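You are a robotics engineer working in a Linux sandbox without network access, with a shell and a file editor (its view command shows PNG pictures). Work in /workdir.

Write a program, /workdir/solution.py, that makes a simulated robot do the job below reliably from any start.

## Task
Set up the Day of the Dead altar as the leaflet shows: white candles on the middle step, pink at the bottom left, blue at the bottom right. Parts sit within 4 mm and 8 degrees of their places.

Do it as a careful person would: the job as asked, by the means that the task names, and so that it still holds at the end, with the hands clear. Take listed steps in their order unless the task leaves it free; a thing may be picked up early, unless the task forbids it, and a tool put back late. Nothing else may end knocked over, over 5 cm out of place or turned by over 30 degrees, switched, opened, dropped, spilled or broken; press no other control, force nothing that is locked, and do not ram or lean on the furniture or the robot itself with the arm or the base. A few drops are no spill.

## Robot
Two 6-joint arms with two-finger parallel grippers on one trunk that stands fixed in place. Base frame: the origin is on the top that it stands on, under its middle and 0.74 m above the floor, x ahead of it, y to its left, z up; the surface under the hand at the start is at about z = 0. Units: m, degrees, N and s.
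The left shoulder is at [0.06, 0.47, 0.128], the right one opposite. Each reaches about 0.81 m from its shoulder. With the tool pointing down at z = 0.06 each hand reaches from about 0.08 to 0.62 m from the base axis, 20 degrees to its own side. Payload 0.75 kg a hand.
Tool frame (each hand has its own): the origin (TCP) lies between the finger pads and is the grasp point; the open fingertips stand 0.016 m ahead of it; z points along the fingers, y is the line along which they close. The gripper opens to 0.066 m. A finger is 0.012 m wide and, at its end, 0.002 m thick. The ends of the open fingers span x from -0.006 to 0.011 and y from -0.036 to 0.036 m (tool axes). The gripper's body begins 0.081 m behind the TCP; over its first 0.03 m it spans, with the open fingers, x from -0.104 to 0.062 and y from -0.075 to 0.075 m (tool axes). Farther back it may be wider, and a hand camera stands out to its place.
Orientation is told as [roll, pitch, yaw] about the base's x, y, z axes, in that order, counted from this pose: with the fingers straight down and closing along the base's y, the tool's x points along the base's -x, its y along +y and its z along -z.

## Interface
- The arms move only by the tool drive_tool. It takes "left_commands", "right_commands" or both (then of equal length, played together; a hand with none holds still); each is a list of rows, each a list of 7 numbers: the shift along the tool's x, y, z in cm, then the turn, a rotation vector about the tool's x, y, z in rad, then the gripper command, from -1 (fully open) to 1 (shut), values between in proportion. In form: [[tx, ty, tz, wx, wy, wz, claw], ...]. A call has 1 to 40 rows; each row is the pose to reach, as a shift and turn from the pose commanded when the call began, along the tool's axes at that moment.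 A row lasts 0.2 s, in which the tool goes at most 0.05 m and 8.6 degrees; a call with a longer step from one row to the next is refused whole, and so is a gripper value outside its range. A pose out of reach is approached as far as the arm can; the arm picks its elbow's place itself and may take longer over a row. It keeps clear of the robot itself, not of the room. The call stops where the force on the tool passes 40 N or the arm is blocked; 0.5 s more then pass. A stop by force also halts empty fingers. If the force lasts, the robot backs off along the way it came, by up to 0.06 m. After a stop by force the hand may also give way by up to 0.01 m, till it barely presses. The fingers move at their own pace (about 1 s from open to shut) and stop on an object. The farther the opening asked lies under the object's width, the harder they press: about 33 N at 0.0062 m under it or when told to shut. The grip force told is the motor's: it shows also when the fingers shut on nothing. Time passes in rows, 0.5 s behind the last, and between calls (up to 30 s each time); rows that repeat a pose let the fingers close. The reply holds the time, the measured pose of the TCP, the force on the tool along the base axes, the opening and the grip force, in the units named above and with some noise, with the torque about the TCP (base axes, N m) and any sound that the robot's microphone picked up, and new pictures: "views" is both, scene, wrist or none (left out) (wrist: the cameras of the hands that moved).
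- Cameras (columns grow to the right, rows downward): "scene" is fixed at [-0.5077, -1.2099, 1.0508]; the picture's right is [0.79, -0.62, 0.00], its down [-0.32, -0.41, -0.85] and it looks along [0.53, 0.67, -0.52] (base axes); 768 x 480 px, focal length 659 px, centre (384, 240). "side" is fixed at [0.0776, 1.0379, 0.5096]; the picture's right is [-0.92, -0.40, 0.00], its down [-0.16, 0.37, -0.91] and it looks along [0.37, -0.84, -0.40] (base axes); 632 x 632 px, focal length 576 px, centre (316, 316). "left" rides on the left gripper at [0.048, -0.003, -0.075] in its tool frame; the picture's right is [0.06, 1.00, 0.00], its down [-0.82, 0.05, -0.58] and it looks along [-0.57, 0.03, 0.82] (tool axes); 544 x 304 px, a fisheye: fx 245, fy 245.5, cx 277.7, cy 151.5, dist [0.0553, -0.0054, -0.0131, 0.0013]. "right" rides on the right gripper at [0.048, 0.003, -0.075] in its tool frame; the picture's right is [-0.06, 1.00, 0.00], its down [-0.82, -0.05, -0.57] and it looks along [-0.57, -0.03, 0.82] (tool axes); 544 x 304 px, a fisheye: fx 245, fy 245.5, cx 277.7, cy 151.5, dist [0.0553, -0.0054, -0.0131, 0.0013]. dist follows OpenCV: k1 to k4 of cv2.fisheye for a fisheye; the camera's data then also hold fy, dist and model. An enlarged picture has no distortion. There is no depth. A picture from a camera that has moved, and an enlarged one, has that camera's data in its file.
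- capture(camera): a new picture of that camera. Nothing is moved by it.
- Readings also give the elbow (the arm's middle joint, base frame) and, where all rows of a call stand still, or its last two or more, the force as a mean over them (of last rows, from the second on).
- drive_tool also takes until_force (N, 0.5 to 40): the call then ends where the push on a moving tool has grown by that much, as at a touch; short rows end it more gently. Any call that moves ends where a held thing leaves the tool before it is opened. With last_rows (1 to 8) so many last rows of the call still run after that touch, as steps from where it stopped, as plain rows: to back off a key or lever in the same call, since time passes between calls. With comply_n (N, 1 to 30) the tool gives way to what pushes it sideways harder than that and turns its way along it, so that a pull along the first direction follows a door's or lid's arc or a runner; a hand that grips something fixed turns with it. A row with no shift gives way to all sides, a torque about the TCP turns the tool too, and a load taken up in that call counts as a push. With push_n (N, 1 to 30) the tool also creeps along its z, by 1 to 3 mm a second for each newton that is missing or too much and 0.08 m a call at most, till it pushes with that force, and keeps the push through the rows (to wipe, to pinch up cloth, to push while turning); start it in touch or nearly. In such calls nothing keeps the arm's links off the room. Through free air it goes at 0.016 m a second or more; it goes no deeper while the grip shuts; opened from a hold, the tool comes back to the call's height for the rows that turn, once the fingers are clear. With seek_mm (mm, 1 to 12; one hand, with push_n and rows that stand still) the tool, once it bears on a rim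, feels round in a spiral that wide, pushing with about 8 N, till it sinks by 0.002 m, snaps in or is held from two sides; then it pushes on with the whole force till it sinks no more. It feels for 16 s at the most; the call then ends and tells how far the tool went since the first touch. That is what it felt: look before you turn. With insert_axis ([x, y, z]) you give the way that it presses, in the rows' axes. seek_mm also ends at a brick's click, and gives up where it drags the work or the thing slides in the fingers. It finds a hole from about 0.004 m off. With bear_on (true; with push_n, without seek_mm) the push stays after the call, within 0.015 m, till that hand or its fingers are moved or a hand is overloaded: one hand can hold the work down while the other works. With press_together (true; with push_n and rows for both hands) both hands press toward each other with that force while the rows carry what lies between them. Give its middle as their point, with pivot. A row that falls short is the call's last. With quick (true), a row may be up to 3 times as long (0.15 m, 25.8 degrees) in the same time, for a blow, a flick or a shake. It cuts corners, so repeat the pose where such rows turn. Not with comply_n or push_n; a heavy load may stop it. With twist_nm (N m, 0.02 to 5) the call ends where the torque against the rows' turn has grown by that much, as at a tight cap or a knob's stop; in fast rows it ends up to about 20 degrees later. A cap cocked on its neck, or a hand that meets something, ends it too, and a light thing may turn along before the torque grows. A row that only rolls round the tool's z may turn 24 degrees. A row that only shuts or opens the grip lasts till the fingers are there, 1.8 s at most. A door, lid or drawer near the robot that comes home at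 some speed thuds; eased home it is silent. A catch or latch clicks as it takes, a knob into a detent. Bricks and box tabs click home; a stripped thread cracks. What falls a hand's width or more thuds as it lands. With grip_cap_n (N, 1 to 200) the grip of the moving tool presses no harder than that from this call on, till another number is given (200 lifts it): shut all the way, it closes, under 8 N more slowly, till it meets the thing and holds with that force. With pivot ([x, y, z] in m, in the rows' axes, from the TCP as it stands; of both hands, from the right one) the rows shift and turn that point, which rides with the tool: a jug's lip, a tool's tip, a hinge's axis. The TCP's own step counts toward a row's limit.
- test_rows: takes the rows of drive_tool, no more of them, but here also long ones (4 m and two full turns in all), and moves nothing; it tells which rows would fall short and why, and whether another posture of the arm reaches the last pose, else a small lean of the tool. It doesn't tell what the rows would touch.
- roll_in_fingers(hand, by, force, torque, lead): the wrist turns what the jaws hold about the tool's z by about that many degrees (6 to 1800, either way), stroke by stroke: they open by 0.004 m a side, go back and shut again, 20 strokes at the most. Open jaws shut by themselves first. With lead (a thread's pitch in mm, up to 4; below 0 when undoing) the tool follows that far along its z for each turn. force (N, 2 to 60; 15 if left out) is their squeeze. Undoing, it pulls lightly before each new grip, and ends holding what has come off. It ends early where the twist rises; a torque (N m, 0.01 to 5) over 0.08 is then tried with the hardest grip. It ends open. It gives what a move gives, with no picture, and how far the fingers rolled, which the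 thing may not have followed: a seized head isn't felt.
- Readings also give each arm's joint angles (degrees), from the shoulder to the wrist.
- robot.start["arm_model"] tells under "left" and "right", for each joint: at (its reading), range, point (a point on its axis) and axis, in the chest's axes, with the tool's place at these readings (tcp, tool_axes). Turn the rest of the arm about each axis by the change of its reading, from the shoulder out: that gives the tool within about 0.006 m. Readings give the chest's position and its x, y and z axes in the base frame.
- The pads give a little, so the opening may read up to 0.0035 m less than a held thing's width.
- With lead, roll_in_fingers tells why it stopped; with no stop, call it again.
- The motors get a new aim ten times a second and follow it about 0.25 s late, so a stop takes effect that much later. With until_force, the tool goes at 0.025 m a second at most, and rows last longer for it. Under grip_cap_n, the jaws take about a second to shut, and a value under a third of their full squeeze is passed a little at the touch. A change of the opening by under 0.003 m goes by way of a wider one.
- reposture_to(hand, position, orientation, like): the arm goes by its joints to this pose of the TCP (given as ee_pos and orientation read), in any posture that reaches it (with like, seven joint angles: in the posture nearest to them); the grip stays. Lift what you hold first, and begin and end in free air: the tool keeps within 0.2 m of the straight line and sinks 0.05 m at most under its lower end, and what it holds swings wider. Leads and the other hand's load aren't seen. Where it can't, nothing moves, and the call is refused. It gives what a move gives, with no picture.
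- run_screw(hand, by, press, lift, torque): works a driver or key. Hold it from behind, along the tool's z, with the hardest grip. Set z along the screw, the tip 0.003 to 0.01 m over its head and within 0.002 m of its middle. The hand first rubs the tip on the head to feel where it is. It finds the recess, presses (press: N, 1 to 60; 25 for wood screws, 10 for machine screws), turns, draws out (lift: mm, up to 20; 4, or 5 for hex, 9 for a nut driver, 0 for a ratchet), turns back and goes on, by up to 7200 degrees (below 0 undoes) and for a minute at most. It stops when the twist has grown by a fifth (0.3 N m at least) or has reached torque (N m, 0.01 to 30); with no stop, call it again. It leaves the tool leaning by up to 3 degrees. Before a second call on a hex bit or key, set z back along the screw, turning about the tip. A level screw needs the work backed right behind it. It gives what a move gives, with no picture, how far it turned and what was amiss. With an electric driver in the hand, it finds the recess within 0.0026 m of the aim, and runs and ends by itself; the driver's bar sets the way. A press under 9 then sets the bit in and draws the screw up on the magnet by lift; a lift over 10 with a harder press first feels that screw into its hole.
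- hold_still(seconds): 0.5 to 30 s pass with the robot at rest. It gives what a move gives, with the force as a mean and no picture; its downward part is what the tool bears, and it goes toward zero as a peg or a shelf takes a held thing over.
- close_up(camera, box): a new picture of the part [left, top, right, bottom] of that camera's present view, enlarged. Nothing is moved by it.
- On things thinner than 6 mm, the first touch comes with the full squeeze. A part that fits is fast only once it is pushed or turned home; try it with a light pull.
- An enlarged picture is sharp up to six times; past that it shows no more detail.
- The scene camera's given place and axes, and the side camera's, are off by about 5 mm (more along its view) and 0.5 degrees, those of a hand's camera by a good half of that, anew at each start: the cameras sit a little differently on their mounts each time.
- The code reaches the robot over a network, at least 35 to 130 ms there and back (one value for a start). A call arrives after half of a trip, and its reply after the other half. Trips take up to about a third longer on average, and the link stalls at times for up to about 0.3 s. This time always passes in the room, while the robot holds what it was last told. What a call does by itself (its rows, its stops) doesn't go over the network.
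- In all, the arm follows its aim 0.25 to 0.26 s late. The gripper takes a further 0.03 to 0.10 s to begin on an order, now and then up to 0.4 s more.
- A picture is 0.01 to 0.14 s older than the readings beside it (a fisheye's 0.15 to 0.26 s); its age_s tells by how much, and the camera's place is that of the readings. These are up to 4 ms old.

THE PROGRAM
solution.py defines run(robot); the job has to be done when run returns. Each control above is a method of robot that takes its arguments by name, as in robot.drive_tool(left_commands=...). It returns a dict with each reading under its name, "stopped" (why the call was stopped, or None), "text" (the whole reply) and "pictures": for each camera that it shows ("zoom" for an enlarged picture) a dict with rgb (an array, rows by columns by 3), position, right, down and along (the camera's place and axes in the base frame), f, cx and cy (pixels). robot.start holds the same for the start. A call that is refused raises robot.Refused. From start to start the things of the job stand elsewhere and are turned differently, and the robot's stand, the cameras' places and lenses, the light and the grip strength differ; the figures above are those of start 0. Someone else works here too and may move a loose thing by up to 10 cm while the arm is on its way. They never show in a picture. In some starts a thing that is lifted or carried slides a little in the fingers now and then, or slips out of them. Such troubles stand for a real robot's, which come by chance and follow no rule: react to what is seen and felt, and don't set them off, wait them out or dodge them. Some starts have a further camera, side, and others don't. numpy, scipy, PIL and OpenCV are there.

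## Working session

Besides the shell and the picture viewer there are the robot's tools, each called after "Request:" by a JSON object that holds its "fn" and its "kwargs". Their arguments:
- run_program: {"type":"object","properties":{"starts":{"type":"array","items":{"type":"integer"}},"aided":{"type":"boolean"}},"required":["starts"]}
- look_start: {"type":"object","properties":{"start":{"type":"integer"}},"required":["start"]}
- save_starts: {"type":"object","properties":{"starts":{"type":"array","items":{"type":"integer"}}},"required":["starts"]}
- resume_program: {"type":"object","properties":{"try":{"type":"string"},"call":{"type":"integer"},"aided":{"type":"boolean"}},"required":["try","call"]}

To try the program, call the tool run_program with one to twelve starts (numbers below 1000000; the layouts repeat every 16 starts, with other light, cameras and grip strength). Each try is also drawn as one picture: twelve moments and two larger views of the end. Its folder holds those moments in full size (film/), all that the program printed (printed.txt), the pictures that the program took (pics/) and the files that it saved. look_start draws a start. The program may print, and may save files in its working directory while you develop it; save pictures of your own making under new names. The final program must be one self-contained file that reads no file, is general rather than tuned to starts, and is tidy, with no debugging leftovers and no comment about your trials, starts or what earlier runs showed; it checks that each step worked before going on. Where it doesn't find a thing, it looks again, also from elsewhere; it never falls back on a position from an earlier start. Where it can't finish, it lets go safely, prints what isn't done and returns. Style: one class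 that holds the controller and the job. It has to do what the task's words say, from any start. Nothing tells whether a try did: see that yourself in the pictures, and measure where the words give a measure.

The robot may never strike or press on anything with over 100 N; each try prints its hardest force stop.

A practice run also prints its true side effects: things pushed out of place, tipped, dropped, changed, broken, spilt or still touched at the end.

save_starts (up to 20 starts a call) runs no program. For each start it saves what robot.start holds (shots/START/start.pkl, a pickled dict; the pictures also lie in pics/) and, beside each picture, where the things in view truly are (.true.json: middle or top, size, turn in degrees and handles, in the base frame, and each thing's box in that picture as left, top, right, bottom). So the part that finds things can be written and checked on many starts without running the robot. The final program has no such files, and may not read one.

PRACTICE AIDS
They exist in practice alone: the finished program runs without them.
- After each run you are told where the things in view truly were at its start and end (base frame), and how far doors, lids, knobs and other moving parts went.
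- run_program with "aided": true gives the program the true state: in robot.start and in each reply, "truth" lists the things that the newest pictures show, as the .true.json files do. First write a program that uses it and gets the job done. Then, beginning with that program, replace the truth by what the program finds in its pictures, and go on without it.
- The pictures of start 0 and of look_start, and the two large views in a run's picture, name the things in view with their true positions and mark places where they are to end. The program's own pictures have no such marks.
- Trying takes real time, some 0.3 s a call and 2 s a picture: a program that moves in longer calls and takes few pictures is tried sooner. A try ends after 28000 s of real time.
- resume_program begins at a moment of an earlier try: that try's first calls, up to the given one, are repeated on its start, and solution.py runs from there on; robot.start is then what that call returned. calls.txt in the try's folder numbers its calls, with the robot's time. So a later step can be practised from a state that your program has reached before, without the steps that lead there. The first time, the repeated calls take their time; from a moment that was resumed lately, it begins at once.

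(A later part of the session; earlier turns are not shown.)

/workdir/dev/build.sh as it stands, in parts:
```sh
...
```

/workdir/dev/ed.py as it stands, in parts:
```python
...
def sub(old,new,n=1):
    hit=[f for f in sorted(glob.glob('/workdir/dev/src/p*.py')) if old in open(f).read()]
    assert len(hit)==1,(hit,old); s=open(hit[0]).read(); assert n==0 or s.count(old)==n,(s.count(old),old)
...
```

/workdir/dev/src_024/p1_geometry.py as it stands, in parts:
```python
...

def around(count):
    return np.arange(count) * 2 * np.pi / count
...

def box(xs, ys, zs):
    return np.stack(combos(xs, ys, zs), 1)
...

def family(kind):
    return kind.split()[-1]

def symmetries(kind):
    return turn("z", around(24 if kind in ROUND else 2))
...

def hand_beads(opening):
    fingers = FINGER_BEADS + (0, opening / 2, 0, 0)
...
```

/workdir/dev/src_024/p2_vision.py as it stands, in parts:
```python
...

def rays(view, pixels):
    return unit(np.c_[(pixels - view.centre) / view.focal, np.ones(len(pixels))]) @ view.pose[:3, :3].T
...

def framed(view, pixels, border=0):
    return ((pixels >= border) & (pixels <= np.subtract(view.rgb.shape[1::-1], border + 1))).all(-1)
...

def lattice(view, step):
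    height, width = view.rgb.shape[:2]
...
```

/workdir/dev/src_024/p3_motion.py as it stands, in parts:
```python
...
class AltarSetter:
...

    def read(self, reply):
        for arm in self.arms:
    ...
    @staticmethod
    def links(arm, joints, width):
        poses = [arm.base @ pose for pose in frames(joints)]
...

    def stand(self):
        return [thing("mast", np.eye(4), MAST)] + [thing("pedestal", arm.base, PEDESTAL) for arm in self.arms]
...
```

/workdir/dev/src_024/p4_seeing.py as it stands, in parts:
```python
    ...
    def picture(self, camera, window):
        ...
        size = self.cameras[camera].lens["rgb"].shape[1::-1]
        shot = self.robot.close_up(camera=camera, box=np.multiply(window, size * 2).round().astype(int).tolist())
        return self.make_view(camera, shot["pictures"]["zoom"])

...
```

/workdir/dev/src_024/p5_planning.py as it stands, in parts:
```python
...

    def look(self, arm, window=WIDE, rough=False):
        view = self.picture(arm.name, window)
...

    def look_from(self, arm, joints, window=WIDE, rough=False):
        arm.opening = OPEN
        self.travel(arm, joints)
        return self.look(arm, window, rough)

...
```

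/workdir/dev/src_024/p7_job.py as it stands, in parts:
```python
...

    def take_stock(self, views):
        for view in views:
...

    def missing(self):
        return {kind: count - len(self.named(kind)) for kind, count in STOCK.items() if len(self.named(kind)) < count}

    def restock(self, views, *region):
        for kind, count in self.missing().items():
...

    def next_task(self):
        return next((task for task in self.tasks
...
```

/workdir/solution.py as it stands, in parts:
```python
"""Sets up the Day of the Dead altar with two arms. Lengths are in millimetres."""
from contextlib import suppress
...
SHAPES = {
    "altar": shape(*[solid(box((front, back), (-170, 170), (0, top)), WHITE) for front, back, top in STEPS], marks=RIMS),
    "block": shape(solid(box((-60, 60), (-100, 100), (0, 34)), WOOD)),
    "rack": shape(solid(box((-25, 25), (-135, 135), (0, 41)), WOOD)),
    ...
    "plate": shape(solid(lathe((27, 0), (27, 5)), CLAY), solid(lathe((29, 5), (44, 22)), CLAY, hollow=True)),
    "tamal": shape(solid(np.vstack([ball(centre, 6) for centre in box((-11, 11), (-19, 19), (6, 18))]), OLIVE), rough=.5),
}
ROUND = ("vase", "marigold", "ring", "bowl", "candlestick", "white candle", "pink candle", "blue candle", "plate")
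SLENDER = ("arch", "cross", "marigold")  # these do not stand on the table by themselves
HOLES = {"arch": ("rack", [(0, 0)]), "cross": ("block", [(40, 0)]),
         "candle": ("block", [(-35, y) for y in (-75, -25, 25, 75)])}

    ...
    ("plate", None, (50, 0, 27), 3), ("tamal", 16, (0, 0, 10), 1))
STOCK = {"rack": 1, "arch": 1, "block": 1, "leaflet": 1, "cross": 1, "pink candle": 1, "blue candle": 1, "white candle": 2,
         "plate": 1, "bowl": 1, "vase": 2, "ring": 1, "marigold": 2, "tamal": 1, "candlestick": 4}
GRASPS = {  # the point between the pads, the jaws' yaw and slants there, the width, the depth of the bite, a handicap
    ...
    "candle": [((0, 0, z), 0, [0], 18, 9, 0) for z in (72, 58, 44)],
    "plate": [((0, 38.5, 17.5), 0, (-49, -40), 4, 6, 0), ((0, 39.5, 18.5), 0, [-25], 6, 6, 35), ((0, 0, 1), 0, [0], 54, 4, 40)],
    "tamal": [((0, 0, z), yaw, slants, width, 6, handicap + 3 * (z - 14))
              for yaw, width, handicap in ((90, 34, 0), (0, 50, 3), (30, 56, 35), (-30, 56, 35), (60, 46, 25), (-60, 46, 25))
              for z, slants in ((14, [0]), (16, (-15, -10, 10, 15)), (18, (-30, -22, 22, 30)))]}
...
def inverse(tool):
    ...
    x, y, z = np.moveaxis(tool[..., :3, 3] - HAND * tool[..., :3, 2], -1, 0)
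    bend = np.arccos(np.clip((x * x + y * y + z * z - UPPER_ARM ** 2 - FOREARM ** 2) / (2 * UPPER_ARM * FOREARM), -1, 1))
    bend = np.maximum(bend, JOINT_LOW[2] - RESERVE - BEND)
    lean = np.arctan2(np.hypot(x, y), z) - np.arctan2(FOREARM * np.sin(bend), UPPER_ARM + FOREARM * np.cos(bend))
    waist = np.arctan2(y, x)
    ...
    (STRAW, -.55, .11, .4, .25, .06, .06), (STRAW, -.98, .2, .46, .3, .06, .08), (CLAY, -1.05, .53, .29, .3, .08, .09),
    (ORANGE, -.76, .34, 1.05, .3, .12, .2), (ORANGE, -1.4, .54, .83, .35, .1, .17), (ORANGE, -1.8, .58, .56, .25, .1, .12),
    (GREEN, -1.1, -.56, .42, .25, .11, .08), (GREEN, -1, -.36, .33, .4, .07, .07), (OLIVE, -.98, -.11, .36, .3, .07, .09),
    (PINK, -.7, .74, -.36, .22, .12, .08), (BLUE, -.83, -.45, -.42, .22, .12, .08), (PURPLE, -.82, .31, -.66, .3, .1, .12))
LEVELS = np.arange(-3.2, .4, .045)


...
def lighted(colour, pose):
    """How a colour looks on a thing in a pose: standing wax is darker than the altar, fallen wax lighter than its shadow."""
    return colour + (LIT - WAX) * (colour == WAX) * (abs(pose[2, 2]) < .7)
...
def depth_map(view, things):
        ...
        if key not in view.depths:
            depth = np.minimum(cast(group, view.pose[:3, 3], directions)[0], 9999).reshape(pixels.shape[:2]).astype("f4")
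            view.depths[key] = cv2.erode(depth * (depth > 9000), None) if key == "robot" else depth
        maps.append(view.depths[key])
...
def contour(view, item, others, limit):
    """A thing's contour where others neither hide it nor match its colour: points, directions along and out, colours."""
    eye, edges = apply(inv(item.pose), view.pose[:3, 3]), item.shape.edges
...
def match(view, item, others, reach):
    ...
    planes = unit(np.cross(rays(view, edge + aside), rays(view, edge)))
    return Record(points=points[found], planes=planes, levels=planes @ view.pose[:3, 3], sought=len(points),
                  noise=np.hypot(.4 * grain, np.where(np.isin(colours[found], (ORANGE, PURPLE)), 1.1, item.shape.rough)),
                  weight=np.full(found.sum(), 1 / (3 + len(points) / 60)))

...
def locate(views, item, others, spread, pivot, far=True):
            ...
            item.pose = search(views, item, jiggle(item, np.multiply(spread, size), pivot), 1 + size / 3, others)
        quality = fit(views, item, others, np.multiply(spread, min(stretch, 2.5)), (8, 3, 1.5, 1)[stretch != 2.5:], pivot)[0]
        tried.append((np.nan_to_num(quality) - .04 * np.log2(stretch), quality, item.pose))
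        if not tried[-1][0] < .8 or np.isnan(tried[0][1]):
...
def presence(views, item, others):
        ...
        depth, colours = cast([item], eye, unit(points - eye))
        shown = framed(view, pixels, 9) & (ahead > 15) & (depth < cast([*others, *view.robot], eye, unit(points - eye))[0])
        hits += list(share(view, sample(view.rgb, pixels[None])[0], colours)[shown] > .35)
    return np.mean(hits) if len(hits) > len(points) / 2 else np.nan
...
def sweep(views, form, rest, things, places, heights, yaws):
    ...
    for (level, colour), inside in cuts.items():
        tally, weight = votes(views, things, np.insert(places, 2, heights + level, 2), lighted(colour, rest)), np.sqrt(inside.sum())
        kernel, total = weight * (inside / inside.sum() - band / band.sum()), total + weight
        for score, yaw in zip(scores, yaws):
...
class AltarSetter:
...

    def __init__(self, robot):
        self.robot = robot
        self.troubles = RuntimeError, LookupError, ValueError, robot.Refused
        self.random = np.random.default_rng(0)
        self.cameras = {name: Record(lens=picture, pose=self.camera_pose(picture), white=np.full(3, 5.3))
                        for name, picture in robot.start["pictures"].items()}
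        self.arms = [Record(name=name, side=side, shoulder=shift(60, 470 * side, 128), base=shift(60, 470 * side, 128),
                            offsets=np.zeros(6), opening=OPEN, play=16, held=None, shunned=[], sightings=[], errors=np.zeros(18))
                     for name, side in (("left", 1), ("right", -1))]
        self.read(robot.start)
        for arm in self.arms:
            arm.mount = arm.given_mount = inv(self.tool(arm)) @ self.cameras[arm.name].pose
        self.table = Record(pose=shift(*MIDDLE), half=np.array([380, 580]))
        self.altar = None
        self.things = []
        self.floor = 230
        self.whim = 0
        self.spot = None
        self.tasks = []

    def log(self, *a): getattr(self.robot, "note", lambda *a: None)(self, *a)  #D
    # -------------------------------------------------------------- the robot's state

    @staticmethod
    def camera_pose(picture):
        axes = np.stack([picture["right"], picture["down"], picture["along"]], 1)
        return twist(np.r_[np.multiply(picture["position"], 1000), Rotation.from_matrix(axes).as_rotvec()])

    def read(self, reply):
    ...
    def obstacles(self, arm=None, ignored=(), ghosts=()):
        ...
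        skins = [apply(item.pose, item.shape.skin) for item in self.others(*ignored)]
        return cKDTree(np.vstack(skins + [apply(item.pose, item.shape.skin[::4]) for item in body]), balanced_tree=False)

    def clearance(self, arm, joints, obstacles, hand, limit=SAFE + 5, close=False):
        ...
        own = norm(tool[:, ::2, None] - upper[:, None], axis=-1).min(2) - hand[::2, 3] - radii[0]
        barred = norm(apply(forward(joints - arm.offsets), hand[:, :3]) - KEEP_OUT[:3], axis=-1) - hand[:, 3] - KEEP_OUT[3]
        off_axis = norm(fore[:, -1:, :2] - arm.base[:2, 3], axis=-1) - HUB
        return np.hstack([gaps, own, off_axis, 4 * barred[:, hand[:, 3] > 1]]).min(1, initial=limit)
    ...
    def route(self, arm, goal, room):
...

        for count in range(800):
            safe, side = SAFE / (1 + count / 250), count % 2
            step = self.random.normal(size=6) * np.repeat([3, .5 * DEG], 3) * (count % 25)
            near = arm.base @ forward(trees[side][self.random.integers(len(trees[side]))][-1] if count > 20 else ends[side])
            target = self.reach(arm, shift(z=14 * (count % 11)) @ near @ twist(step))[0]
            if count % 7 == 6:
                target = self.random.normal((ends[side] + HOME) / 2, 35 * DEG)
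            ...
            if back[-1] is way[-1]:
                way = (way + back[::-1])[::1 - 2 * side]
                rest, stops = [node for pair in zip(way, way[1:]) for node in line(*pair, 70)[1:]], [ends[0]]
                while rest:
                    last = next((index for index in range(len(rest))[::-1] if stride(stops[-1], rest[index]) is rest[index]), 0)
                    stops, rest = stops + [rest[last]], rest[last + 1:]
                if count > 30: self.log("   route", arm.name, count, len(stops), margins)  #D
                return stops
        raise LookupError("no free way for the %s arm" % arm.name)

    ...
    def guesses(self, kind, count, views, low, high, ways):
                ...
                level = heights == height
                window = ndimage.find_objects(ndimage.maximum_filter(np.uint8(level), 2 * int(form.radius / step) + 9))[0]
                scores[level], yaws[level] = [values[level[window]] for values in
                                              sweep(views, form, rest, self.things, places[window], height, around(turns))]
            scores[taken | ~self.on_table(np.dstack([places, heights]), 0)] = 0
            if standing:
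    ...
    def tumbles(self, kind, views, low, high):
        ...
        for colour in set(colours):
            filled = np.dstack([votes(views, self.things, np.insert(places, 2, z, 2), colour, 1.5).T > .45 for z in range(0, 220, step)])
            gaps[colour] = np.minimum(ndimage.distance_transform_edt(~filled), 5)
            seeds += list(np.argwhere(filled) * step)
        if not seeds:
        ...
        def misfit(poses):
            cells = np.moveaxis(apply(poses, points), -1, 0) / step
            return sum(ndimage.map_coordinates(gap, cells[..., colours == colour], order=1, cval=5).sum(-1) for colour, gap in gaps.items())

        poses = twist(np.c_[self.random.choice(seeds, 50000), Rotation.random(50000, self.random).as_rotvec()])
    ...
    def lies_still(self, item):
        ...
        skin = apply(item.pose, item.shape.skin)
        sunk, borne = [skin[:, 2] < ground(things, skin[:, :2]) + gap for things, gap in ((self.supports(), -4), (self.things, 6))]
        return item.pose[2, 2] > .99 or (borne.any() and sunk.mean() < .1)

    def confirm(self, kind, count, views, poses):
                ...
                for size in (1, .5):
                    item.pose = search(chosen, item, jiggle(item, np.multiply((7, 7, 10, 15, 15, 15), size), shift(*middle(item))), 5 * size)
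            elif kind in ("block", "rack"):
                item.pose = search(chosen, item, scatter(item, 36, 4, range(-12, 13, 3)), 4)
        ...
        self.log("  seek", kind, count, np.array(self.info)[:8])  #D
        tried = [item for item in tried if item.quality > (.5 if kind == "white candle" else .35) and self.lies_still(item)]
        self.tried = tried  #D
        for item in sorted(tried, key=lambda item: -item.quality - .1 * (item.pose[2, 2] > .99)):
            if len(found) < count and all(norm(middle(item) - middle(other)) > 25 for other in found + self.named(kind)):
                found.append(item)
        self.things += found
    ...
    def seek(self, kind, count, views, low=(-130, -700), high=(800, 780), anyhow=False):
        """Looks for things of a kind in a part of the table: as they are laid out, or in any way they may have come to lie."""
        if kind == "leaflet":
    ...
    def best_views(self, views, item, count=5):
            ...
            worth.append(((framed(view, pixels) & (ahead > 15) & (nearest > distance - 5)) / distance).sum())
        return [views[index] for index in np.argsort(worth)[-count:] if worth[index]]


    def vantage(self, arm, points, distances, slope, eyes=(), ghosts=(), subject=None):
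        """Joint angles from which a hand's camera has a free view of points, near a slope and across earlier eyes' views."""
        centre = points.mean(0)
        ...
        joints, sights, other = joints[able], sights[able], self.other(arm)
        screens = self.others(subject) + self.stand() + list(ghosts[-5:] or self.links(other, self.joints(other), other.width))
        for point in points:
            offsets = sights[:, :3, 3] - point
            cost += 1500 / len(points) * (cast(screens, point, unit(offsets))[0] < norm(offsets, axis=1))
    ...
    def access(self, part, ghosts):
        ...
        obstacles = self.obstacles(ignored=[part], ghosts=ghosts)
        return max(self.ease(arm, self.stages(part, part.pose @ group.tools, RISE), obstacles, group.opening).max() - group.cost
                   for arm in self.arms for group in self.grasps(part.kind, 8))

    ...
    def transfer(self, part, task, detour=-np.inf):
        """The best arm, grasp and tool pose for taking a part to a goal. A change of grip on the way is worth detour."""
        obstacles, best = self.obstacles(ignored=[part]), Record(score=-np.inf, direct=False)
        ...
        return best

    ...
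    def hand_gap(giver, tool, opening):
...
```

```bash
cd /workdir/dev; cat > /tmp/e.py <<'EOF'
from ed import *
sub('''"""Sets up the Day of the Dead altar with two arms. Lengths are in millimetres."""''',
'''"""Sets up the Day of the Dead altar with two arms, in the leaflet's order.

Things are found by fitting their known shapes to the pictures of the hands' cameras, and the altar
itself is the target by which the arms are calibrated. One hand sets each part while the other watches.

Lengths are in millimetres, and poses are 4 x 4 matrices in the base frame.
"""''')
sub('''WHITE) for front, back, top in STEPS], marks=RIMS),''','''WHITE) for front, back, top in STEPS],
                   marks=RIMS),''')
sub('''(6, 18))]), OLIVE), rough=.5),''','''(6, 18))]), OLIVE),
                   rough=.5),''')
sub('''STOCK = {"rack": 1, "arch": 1, "block": 1, "leaflet": 1, "cross": 1, "pink candle": 1, "blue candle": 1, "white candle": 2,
         "plate": 1,''','''STOCK = {  # what lies on the table, in the order in which it is sought
    "rack": 1, "arch": 1, "block": 1, "leaflet": 1, "cross": 1, "pink candle": 1, "blue candle": 1, "white candle": 2,
    "plate": 1,''')
sub('''HOLES = {"arch": ("rack", [(0, 0)]), "cross": ("block", [(40, 0)]),
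         "candle": ("block", [(-35, y) for y in (-75, -25, 25, 75)])}''','''HOLES = {  # the holder in which a kind of part is laid out, and its holes there
    "arch": ("rack", [(0, 0)]), "cross": ("block", [(40, 0)]),
    "candle": ("block", [(-35, y) for y in (-75, -25, 25, 75)])}''')
sub('''[-25], 6, 6, 35), ((0, 0, 1), 0, [0], 54, 4, 40)],''','''[-25], 6, 6, 35),
              ((0, 0, 1), 0, [0], 54, 4, 40)],''')
sub('''(30, 56, 35), (-30, 56, 35), (60, 46, 25), (-60, 46, 25))''','''(60, 46, 25), (-60, 46, 25),
                                           (30, 56, 35), (-30, 56, 35))''')
sub('''    bend = np.arccos(np.clip((x * x + y * y + z * z - UPPER_ARM ** 2 - FOREARM ** 2) / (2 * UPPER_ARM * FOREARM), -1, 1))
    bend = np.maximum(bend, JOINT_LOW[2] - RESERVE - BEND)
''','''    cosine = (x * x + y * y + z * z - UPPER_ARM ** 2 - FOREARM ** 2) / (2 * UPPER_ARM * FOREARM)
    bend = np.maximum(np.arccos(np.clip(cosine, -1, 1)), JOINT_LOW[2] - RESERVE - BEND)
''')
sub('''(ORANGE, -1.4, .54, .83, .35, .1, .17), (ORANGE, -1.8, .58, .56, .25, .1, .12),
    (GREEN, -1.1, -.56, .42, .25, .11, .08), (GREEN, -1, -.36, .33, .4, .07, .07), (OLIVE, -.98, -.11, .36, .3, .07, .09),
    (PINK, -.7, .74, -.36, .22, .12, .08), (BLUE, -.83, -.45, -.42, .22, .12, .08), (PURPLE,''','''(ORANGE, -1.4, .54, .83, .35, .1, .17),
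    (ORANGE, -1.8, .58, .56, .25, .1, .12), (OLIVE, -.98, -.11, .36, .3, .07, .09),
    (GREEN, -1.1, -.56, .42, .25, .11, .08), (GREEN, -1, -.36, .33, .4, .07, .07),
    (PINK, -.7, .74, -.36, .22, .12, .08), (BLUE, -.83, -.45, -.42, .22, .12, .08),
    (PURPLE,''')
sub('''"""How a colour looks on a thing in a pose: standing wax is darker than the altar, fallen wax lighter than its shadow."""''',
    '''"""How a colour looks in a pose: standing wax is darker than the altar, fallen wax lighter than its shadow."""''')
sub('''            depth = np.minimum(cast(group, view.pose[:3, 3], directions)[0], 9999).reshape(pixels.shape[:2]).astype("f4")
''','''            depth = cast(group, view.pose[:3, 3], directions)[0].clip(max=9999).reshape(pixels.shape[:2]).astype("f4")
''')
sub('''"""A thing's contour where others neither hide it nor match its colour: points, directions along and out, colours."""''',
    '''"""A thing's contour where others neither hide it nor match its colour: points, tangents, normals, colours."""''')
sub('''    return Record(points=points[found], planes=planes, levels=planes @ view.pose[:3, 3], sought=len(points),
                  noise=np.hypot(.4 * grain, np.where(np.isin(colours[found], (ORANGE, PURPLE)), 1.1, item.shape.rough)),
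                  weight=np.full(found.sum(), 1 / (3 + len(points) / 60)))''','''    rough = np.where(np.isin(colours[found], (ORANGE, PURPLE)), 1.1, item.shape.rough)
    return Record(points=points[found], planes=planes, levels=planes @ view.pose[:3, 3], sought=len(points),
                  noise=np.hypot(.4 * grain, rough), weight=np.full(found.sum(), 1 / (3 + len(points) / 60)))''')
sub('''        quality = fit(views, item, others, np.multiply(spread, min(stretch, 2.5)), (8, 3, 1.5, 1)[stretch != 2.5:], pivot)[0]
''','''        reaches = (8, 3, 1.5, 1) if stretch == 2.5 else (3, 1.5, 1)
        quality = fit(views, item, others, np.multiply(spread, min(stretch, 2.5)), reaches, pivot)[0]
''')
sub('''        shown = framed(view, pixels, 9) & (ahead > 15) & (depth < cast([*others, *view.robot], eye, unit(points - eye))[0])
''','''        nearest = cast([*others, *view.robot], eye, unit(points - eye))[0]
        shown = framed(view, pixels, 9) & (ahead > 15) & (depth < nearest)
''')
sub('''        tally, weight = votes(views, things, np.insert(places, 2, heights + level, 2), lighted(colour, rest)), np.sqrt(inside.sum())
''','''        tally = votes(views, things, np.insert(places, 2, heights + level, 2), lighted(colour, rest))
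        weight = np.sqrt(inside.sum())
''')
put('''
    def __init__(self, robot):
        self.robot = robot
        self.troubles = RuntimeError, LookupError, ValueError, cv2.error, robot.Refused
        self.random = np.random.default_rng(0)
        self.cameras = {name: Record(lens=picture, pose=self.camera_pose(picture), white=np.full(3, 5.3))
                        for name, picture in robot.start["pictures"].items()}
        self.arms = [self.new_arm("left", 1), self.new_arm("right", -1)]
        self.read(robot.start)
        for arm in self.arms:
            arm.mount = arm.given_mount = inv(self.tool(arm)) @ self.cameras[arm.name].pose
        self.table = Record(pose=shift(*MIDDLE), half=np.array([380, 580]))
        self.altar = None
        self.things = []
        self.tasks = []
        self.floor = 230  # the arms keep above this height till the things on the table are known
        self.whim = 0  # how much chance goes into choices, so that a second try differs from the first
        self.spot = None  # where to look if the present action goes wrong

    @staticmethod
    def new_arm(name, side):
        shoulder = shift(60, 470 * side, 128)
        return Record(name=name, side=side, shoulder=shoulder,
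                      sightings=[], errors=np.zeros(18), base=shoulder, offsets=np.zeros(6),  # its calibration
                      opening=OPEN, play=16,  # the opening asked for, and by how much it exceeds a part's width
                      held=None, grip=None,  # the part in the fingers, and its pose in the tool's frame
                      shunned=[])  # tool poses at which something went wrong
''','__init__')
sub('''        return cKDTree(np.vstack(skins + [apply(item.pose, item.shape.skin[::4]) for item in body]), balanced_tree=False)''',
'''        skins += [apply(item.pose, item.shape.skin[::4]) for item in body]
        return cKDTree(np.vstack(skins), balanced_tree=False)''')
sub('''        barred = norm(apply(forward(joints - arm.offsets), hand[:, :3]) - KEEP_OUT[:3], axis=-1) - hand[:, 3] - KEEP_OUT[3]
''','''        as_read = apply(forward(joints - arm.offsets), hand[:, :3])
        barred = norm(as_read - KEEP_OUT[:3], axis=-1) - hand[:, 3] - KEEP_OUT[3]
''')
sub('''            near = arm.base @ forward(trees[side][self.random.integers(len(trees[side]))][-1] if count > 20 else ends[side])
            target = self.reach(arm, shift(z=14 * (count % 11)) @ near @ twist(step))[0]
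''','''            near = trees[side][self.random.integers(len(trees[side]))][-1] if count > 20 else ends[side]
            target = self.reach(arm, shift(z=14 * (count % 11)) @ arm.base @ forward(near) @ twist(step))[0]
''')
sub('''                way = (way + back[::-1])[::1 - 2 * side]
                rest, stops = [node for pair in zip(way, way[1:]) for node in line(*pair, 70)[1:]], [ends[0]]
                while rest:
                    last = next((index for index in range(len(rest))[::-1] if stride(stops[-1], rest[index]) is rest[index]), 0)
                    stops, rest = stops + [rest[last]], rest[last + 1:]
                if count > 30: self.log("   route", arm.name, count, len(stops), margins)  #D
                return stops
''','''                if count > 30: self.log("   route", arm.name, count, margins)  #D
                return shortened((way + back[::-1])[::1 - 2 * side])
''')
sub('''        for count in range(800):
''','''        def shortened(way):
            rest, stops = [node for pair in zip(way, way[1:]) for node in line(*pair, 70)[1:]], [ends[0]]
            while rest:
                last = next((i for i in reversed(range(len(rest))) if stride(stops[-1], rest[i]) is rest[i]), 0)
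                stops, rest = stops + [rest[last]], rest[last + 1:]
            return stops

        for count in range(800):
''')
sub('''                window = ndimage.find_objects(ndimage.maximum_filter(np.uint8(level), 2 * int(form.radius / step) + 9))[0]
                scores[level], yaws[level] = [values[level[window]] for values in
                                              sweep(views, form, rest, self.things, places[window], height, around(turns))]
''','''                widened = ndimage.maximum_filter(np.uint8(level), 2 * int(form.radius / step) + 9)
                window = ndimage.find_objects(widened)[0]
                swept = sweep(views, form, rest, self.things, places[window], height, around(turns))
                scores[level], yaws[level] = [values[level[window]] for values in swept]
''')
sub('''            filled = np.dstack([votes(views, self.things, np.insert(places, 2, z, 2), colour, 1.5).T > .45 for z in range(0, 220, step)])
''','''            filled = np.dstack([votes(views, self.things, np.insert(places, 2, z, 2), colour, 1.5).T > .45
                                for z in range(0, 220, step)])
''')
sub('''order=1, cval=5).sum(-1) for colour, gap in gaps.items())''','''order=1, cval=5).sum(-1)
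                       for colour, gap in gaps.items())''')
sub('''        sunk, borne = [skin[:, 2] < ground(things, skin[:, :2]) + gap for things, gap in ((self.supports(), -4), (self.things, 6))]
''','''        sunk = skin[:, 2] < ground(self.supports(), skin[:, :2]) - 4
        borne = skin[:, 2] < ground(self.things, skin[:, :2]) + 6
''')
sub('''                    item.pose = search(chosen, item, jiggle(item, np.multiply((7, 7, 10, 15, 15, 15), size), shift(*middle(item))), 5 * size)
''','''                    near = jiggle(item, np.multiply((7, 7, 10, 15, 15, 15), size), shift(*middle(item)))
                    item.pose = search(chosen, item, near, 5 * size)
''')
sub('''        tried = [item for item in tried if item.quality > (.5 if kind == "white candle" else .35) and self.lies_still(item)]
''','''        least = .5 if kind == "white candle" else .35
        tried = [item for item in tried if item.quality > least and self.lies_still(item)]
''')
sub('''            if len(found) < count and all(norm(middle(item) - middle(other)) > 25 for other in found + self.named(kind)):
''','''            apart = all(norm(middle(item) - middle(other)) > 25 for other in found + self.named(kind))
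            if apart and len(found) < count:
''')
sub('''"""Looks for things of a kind in a part of the table: as they are laid out, or in any way they may have come to lie."""''',
    '''"""Looks for things of a kind in a part of the table: as they are laid out, or however they may have fallen."""''')
sub('''"""Joint angles from which a hand's camera has a free view of points, near a slope and across earlier eyes' views."""''',
    '''"""Joint angles at which a hand's camera sees points freely, at about a slope and across the view of eyes."""''')
sub('''        screens = self.others(subject) + self.stand() + list(ghosts[-5:] or self.links(other, self.joints(other), other.width))
''','''        screens = self.others(subject) + self.stand()
        screens += ghosts[-5:] or self.links(other, self.joints(other), other.width)
''')
sub('''        return max(self.ease(arm, self.stages(part, part.pose @ group.tools, RISE), obstacles, group.opening).max() - group.cost
                   for arm in self.arms for group in self.grasps(part.kind, 8))''','''        return max(self.ease(arm, self.stages(part, part.pose @ group.tools, RISE), obstacles, group.opening).max()
                   - group.cost for arm in self.arms for group in self.grasps(part.kind, 8))''')
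sub('''"""The best arm, grasp and tool pose for taking a part to a goal. A change of grip on the way is worth detour."""''',
    '''"""The best arm, grasp and tool pose to take a part to a goal. A change of grip on the way is worth detour."""''')
sub('''index], direct=leave[:, index].max() > detour)''','''index],
                                      direct=leave[:, index].max() > detour)''')
sub('''"""The room between a hand that holds a part, and then lets go, and another one at a pose in the part's frame."""''',
    '''"""The room between a hand that holds a part, and then lets go, and another at a pose in the part's frame."""''')
sub('''            worth = np.maximum(self.settings(taker, part, task, group.tools, group.opening)[1].max(0), POOR) - group.cost
''','''            leave = self.settings(taker, part, task, group.tools, group.opening)[1]
            worth = np.maximum(leave.max(0), POOR) - group.cost
''')
sub('''obstacles, OPEN) - poses[:, 2, 3] / 100
                      + self.ease(taker, self.stages(part, poses @ tool), obstacles, OPEN))''','''obstacles, OPEN)
                      + self.ease(taker, self.stages(part, poses @ tool), obstacles, OPEN) - poses[:, 2, 3] / 100)''')
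sub('''                if self.clearance(taker, self.reach(taker, self.stages(part, pose @ tool))[0], ahead, hand_beads(0)).min() > 12:
''','''                approach = self.reach(taker, self.stages(part, pose @ tool))[0]
                if self.clearance(taker, approach, ahead, hand_beads(0)).min() > 12:
''')
sub('''        ghosts = [link for stage in [*np.linspace(joints[-4:][0], joints[-1], 5), *joints] for link in self.links(arm, stage, 40)]
''','''        postures = [*np.linspace(joints[-4:][0], joints[-1], 5), *joints]
        ghosts = [link for posture in postures for link in self.links(arm, posture, 40)]
''')
sub('''        watcher = self.other(arm)
        watcher.opening = OPEN
''','''        watcher, eye = self.other(arm), (tool @ arm.mount)[:3, 3]
        watcher.opening = OPEN
''')
sub('''50, [(tool @ arm.mount)[:3, 3]], ghosts, part))''','''50, [eye], ghosts, part))''')
sub('''        gone = [item for item in self.parts() if norm(middle(item) - expected) < 160 and presence([view], item, self.others(item)) < .15]
''','''        gone = [item for item in self.parts()
                if norm(middle(item) - expected) < 160 and presence([view], item, self.others(item)) < .15]
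''')
sub('''            self.land(arm, apply(arm.grip, feet), apply(shift(*aside, rim) @ seat, feet), min(2.5 * rim, 7), 1 if base else .6)
''','''            mouths = apply(shift(*aside, rim) @ seat, feet)
            self.land(arm, apply(arm.grip, feet), mouths, min(2.5 * rim, 7), 1 if base else .6)
''')
sub('''            views.append(self.look_from(arm, self.vantage(arm, np.array([[x, y * arm.side, 1.]]), (410, 460, 520, 600), 0)))
''','''            joints = self.vantage(arm, np.array([[x, y * arm.side, 1.]]), (410, 460, 520, 600), 0)
            views.append(self.look_from(arm, joints))
''')
sub('''            task.settled = norm(offset) < 3.2 and offset[2] < 1.6 + task.depth / 20 and angle < (2.5 if part.kind == "vase" else 5)
''','''            task.settled = (norm(offset) < 3.2 and offset[2] < 1.6 + task.depth / 20
                            and angle < (2.5 if part.kind == "vase" else 5))
''')
sub('''            vouched = any(task.base and self.occupant(task.base) is item and self.done(task) for task in self.tasks)
            if not vouched and norm(middle(item) - spot) < 250 and np.isfinite(presence(views, item, self.others(item))):
''','''            if any(task.base and self.occupant(task.base) is item and self.done(task) for task in self.tasks):
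                continue  # the part on top of it sits well and hides it
            if norm(middle(item) - spot) < 250 and np.isfinite(presence(views, item, self.others(item))):
''')
sub('''(4, 2, 1), item.pose)[0] for item in rivals]''','''(4, 2, 1), item.pose)[0]
                     for item in rivals]''')
sub('''            if self.access(part, dressing[:last]) < self.access(part, []) - 5 and any(part is item for item in self.parts()):
''','''            known = any(part is item for item in self.parts())
            if known and self.access(part, dressing[:last]) < self.access(part, []) - 5:
''')
sub('''        parts = [self.occupant(task)] if self.occupant(task) else [part for part in self.others(*used) if part.kind == task.kind]
''','''        spare = [part for part in self.others(*used) if part.kind == task.kind]
        parts = [self.occupant(task)] if self.occupant(task) else spare
''')
sub('''        item.pose = before = item.pose if pose is None else pose
''','''        item.pose = item.pose if pose is None else pose
        before = item.pose  #D
''')
sub('''if worth[index]]


    def vantage''','''if worth[index]]

    def vantage''')
EOF
python - < /tmp/e.py
cat > final.sh <<'EOF'
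cd /workdir/dev; (cat src/p*.py | grep -v '#D$'; printf '\n\ndef run(robot):\n    AltarSetter(robot).work()\n') > ${1:-../solution.py}; python -m py_compile ${1:-../solution.py}
EOF
sh final.sh /tmp/final.py; awk 'length>120' /tmp/final.py; python - <<'EOF'
import ast,re
s=open('/tmp/final.py').read(); t=ast.parse(s)
print([n.name for n in ast.walk(t) if isinstance(n,ast.FunctionDef) and not ast.get_docstring(n)])
names=set(re.findall(r'[A-Za-z_]\w*',s))
defs=[n.name for n in ast.walk(t) if isinstance(n,ast.FunctionDef)]+[x.id for n in t.body if isinstance(n,ast.Assign) for x in ast.walk(n.targets[0]) if isinstance(x,ast.Name)]
print('unused',[d for d in defs if len(re.findall(r'\b%s\b'%d,s))<2])
for f in ast.walk(t):
    if isinstance(f,ast.FunctionDef):
        st={x.id for x in ast.walk(f) if isinstance(x,ast.Name) and isinstance(x.ctx,ast.Store)}|{a.arg for a in f.args.args}; ld={x.id for x in ast.walk(f) if isinstance(x,ast.Name) and isinstance(x.ctx,ast.Load)}
        if st-ld-{'_'}: print(f.name,st-ld-{'_'})
kw={k.arg for n in ast.walk(t) if isinstance(n,ast.Call) and getattr(n.func,'id','')=='Record' for k in n.keywords}|{x.attr for x in ast.walk(t) if isinstance(x,ast.Attribute) and isinstance(x.ctx,ast.Store)}
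print(kw-{x.attr for x in ast.walk(t) if isinstance(x,ast.Attribute) and isinstance(x.ctx,ast.Load)})
print([i for i,m in enumerate(re.finditer(r'\n\n\n\n|\n\n\n ',s))])
EOF
grep -n -B3 -- "# -----" /tmp/final.py | cut -c1-70 | grep -v '^--$' | awk 'NR%4!=1' | head -40
```

```text
['unit', 'dot', 'around', 'box', 'ball', 'family', 'symmetries', 'hand_beads', 'forward', 'thing', 'middle', 'rays', 'framed', 'sample', 'lattice', 'log_colour', 'run', '__init__', 'new_arm', 'camera_pose', 'read', 'other', 'joints', 'tool', 'links', 'stand', 'make_view', 'others', 'on_table', 'supports', 'named', 'look', 'look_from', 'take_stock', 'missing', 'restock', 'next_task', 'line', 'stride', 'grow', 'shortened', 'misfit', 'misfit']
unused ['run', '__init__']
sweep {'score'}
{None, 'levels', 'noise', 'weight', 'points'}
[0]
19-from scipy.spatial.transform import Rotation
20-
21:# -----------------------------------------------------------------
85-
86-
87:# -----------------------------------------------------------------
258-
259-
260:# ----------------------------------------------------------------
330-
331-
332:# ----------------------------------------------------------------
640-
641-
642:# ----------------------------------------------------------------
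692-                      shunned=[])  # tool poses at which something
693-
694:    # ------------------------------------------------------------
733-        return [thing("mast", np.eye(4), MAST)] + [thing("pedestal
734-
735:    # ------------------------------------------------------------
926-        self.drive(arm, [arm.aim - sag(arm.aim)] * 7, **options)
927-
928:    # ------------------------------------------------------------
1206-        return self.look(arm, window, rough)
1207-
1208:    # -----------------------------------------------------------
1314-        raise RuntimeError("no way to pass the %s to the other ha
1315-
1316:    # -----------------------------------------------------------
1501-        return bool(options)
1502-
1503:    # -----------------------------------------------------------Traceback (most recent call last):
  File "<stdin>", line 226, in <module>
  File "/workdir/dev/ed.py", line 4, in sub
    assert len(hit)==1,(hit,old); s=open(hit[0]).read(); assert n==0 or s.count(old)==n,(s.count(old),old)
           ^^^^^^^^^^^
AssertionError: ([], 'if worth[index]]\n\n\n    def vantage')
```

```bash
cd /workdir/dev; cat > /tmp/e.py <<'EOF'
from ed import *
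import re
s=open('/tmp/final.py').read()
for m in re.finditer(r'\n\n\n\n|\n\n\n ',s): print(repr(s[m.start()-60:m.end()+40]))
for f in sorted(glob.glob('/workdir/dev/src/p*.py')):
    t=open(f).read(); print(f[-14:],repr(t[:30]),repr(t[-30:]))
docs={'def around(count):':'Angles spread evenly over a full turn.',
'def box(xs, ys, zs):':'The corners of a box, or the points of a grid.',
'def family(kind):':'A kind without its colour.',
'def symmetries(kind):':'The turns that leave a kind of part as it is.',
'def hand_beads(opening):':'Spheres that fill an empty hand, in the tool\'s frame.',
'def rays(view, pixels):':'The directions in which pixels look.',
'def framed(view, pixels, border=0):':'Whether pixels lie inside a picture.',
'def lattice(view, step):':'A coarse grid of pixels.',
'def read(self, reply):':'Takes the arms\' readings from a reply; what a hand holds moves with it.',
'def links(arm, joints, width):':'An arm\'s links and fingers, as things.',
'def stand(self):':'The fixed parts of the robot, as things.',
'def look(self, arm, window=WIDE, rough=False):':'A view by a hand\'s camera, placed by the altar if that shows in it.',
'def take_stock(self, views):':'Finds the table, and on it the things as they are laid out.',
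'def missing(self):':'How many things of each kind are not accounted for.',
'def restock(self, views, *region):':'Seeks the missing things, however they lie.',
'def next_task(self):':'The first step that is not done, can be done, and has not been given up.'}
for k,d in docs.items():
    sub(k+'\n',k+'\n'+' '*(8 if 'self' in k or 'links' in k else 4)+'"""'+d+'"""\n')
sub('''        shot = self.robot.close_up(camera=camera, box=np.multiply(window, size * 2).round().astype(int).tolist())
        return self.make_view(camera, shot["pictures"]["zoom"])''','''        reply = self.robot.close_up(camera=camera, box=np.multiply(window, size * 2).round().astype(int).tolist())
        return self.make_view(camera, reply["pictures"]["zoom"])''')
sub('''    def look_from(self, arm, joints, window=WIDE, rough=False):
        arm.opening = OPEN
        self.travel(arm, joints)
        return self.look(arm, window, rough)''','''    def look_from(self, arm, joints, window=WIDE):
        arm.opening = OPEN
        self.travel(arm, joints)
        return self.look(arm, window)''')
EOF
python - < /tmp/e.py; grep -n "look_from" src/*.py *.py | cut -c1-160; cat all.sh
```

```text
'ex] for index in np.argsort(worth)[-count:] if worth[index]]\n\n\n    def vantage(self, arm, points, distan'
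p1_geometry.py '"""Sets up the Day of the Dead' 'ore\n    return angles * DEG\n\n\n'
c/p2_vision.py '# ----------------------------' ', step)), -1).astype(float)\n\n\n'
c/p3_motion.py '# ----------------------------' 'ag(arm.aim)] * 7, **options)\n\n'
c/p4_seeing.py '    # ------------------------' 'h)[-count:] if worth[index]]\n\n'
p5_planning.py '\n    def vantage(self, arm, po' ' the other hand" % part.kind)\n'
p6_handling.py '\n    # -----------------------' '\n        return bool(options)\n'
/src/p7_job.py '\n    # -----------------------' ' if not self.done(task)])  #D\n'
src/p5_planning.py:32:    def look_from(self, arm, joints, window=WIDE):
src/p7_job.py:31:            views.append(self.look_from(arm, joints))
src/p7_job.py:109:                    views.append(self.look_from(arm, self.vantage(arm, spot[None], (340, 400, 480), slope, eyes)))
src/p7_job.py:123:        view = self.look_from(arm, self.vantage(arm, ends, (180, 240, 300, 400), 0, ends[:1], subject=candle), NEAR)
x3.py:14:        self.look_from(arm, best, (.38, .1, .64, .4))
cd /workdir/dev
(for s in 16 17 18 19 20 21 22 23; do timeout 100 python dry.py $s; done > /tmp/d1.txt 2>&1) &
for s in 24 25 26 27 28 29 30 31; do timeout 100 python dry.py $s; done > /tmp/d2.txt 2>&1; wait; sh flt.sh
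```

```bash
cd /workdir/dev; sed -i '1{/^$/d}' src/p5_planning.py; timeout 200 python - 17 < dry.py 2>&1 | tail -4 | cut -c1-200; timeout 200 python - 024_81 < sv.py 2>&1 | tail -4 | cut -c1-300; sh build.sh
```

```text
  File "/tmp/cur10224.py", line 1476, in put_down
    self.land(arm, apply(arm.grip, feet), mouths, min(2.5 * rim, 7), 1 if base else .6)
    ~~~~~~~~~^^^^^^^^^^^^^^^^^^^^^^^^^^^^^^^^^^^^^^^^^^^^^^^^^^^^^^^^^^^^^^^^^^^^^^^^^^
TypeError: setup.<locals>.land() takes 4 positional arguments but 5 were given
024_81 38s {} 0.9 rack {'marigold': [0.9, 0.89]}
```

```bash
cd /workdir/dev; grep -n "def land" dry.py fake.py; sed -i -E 's/def land\(([a-z]+),([a-zA-Z]+),([a-zA-Z]+),/def land(\1,\2,\3,depth_,/' dry.py fake.py; timeout 200 python - 17 < dry.py 2>&1 | tail -3 | cut -c1-200
```

```text
dry.py:24:    def land(arm,points,places,tol): A.glide(arm,shift(z=-6-3*len(points))@A.tool(arm)); A.rows+=15
    self.read(self.robot.reposture_to(hand=arm.name, position=(pose[:3, 3] / 1000).tolist(),
              ^^^^^^^^^^^^^^^^^^^^^^^
AttributeError: 'types.SimpleNamespace' object has no attribute 'reposture_to'
```

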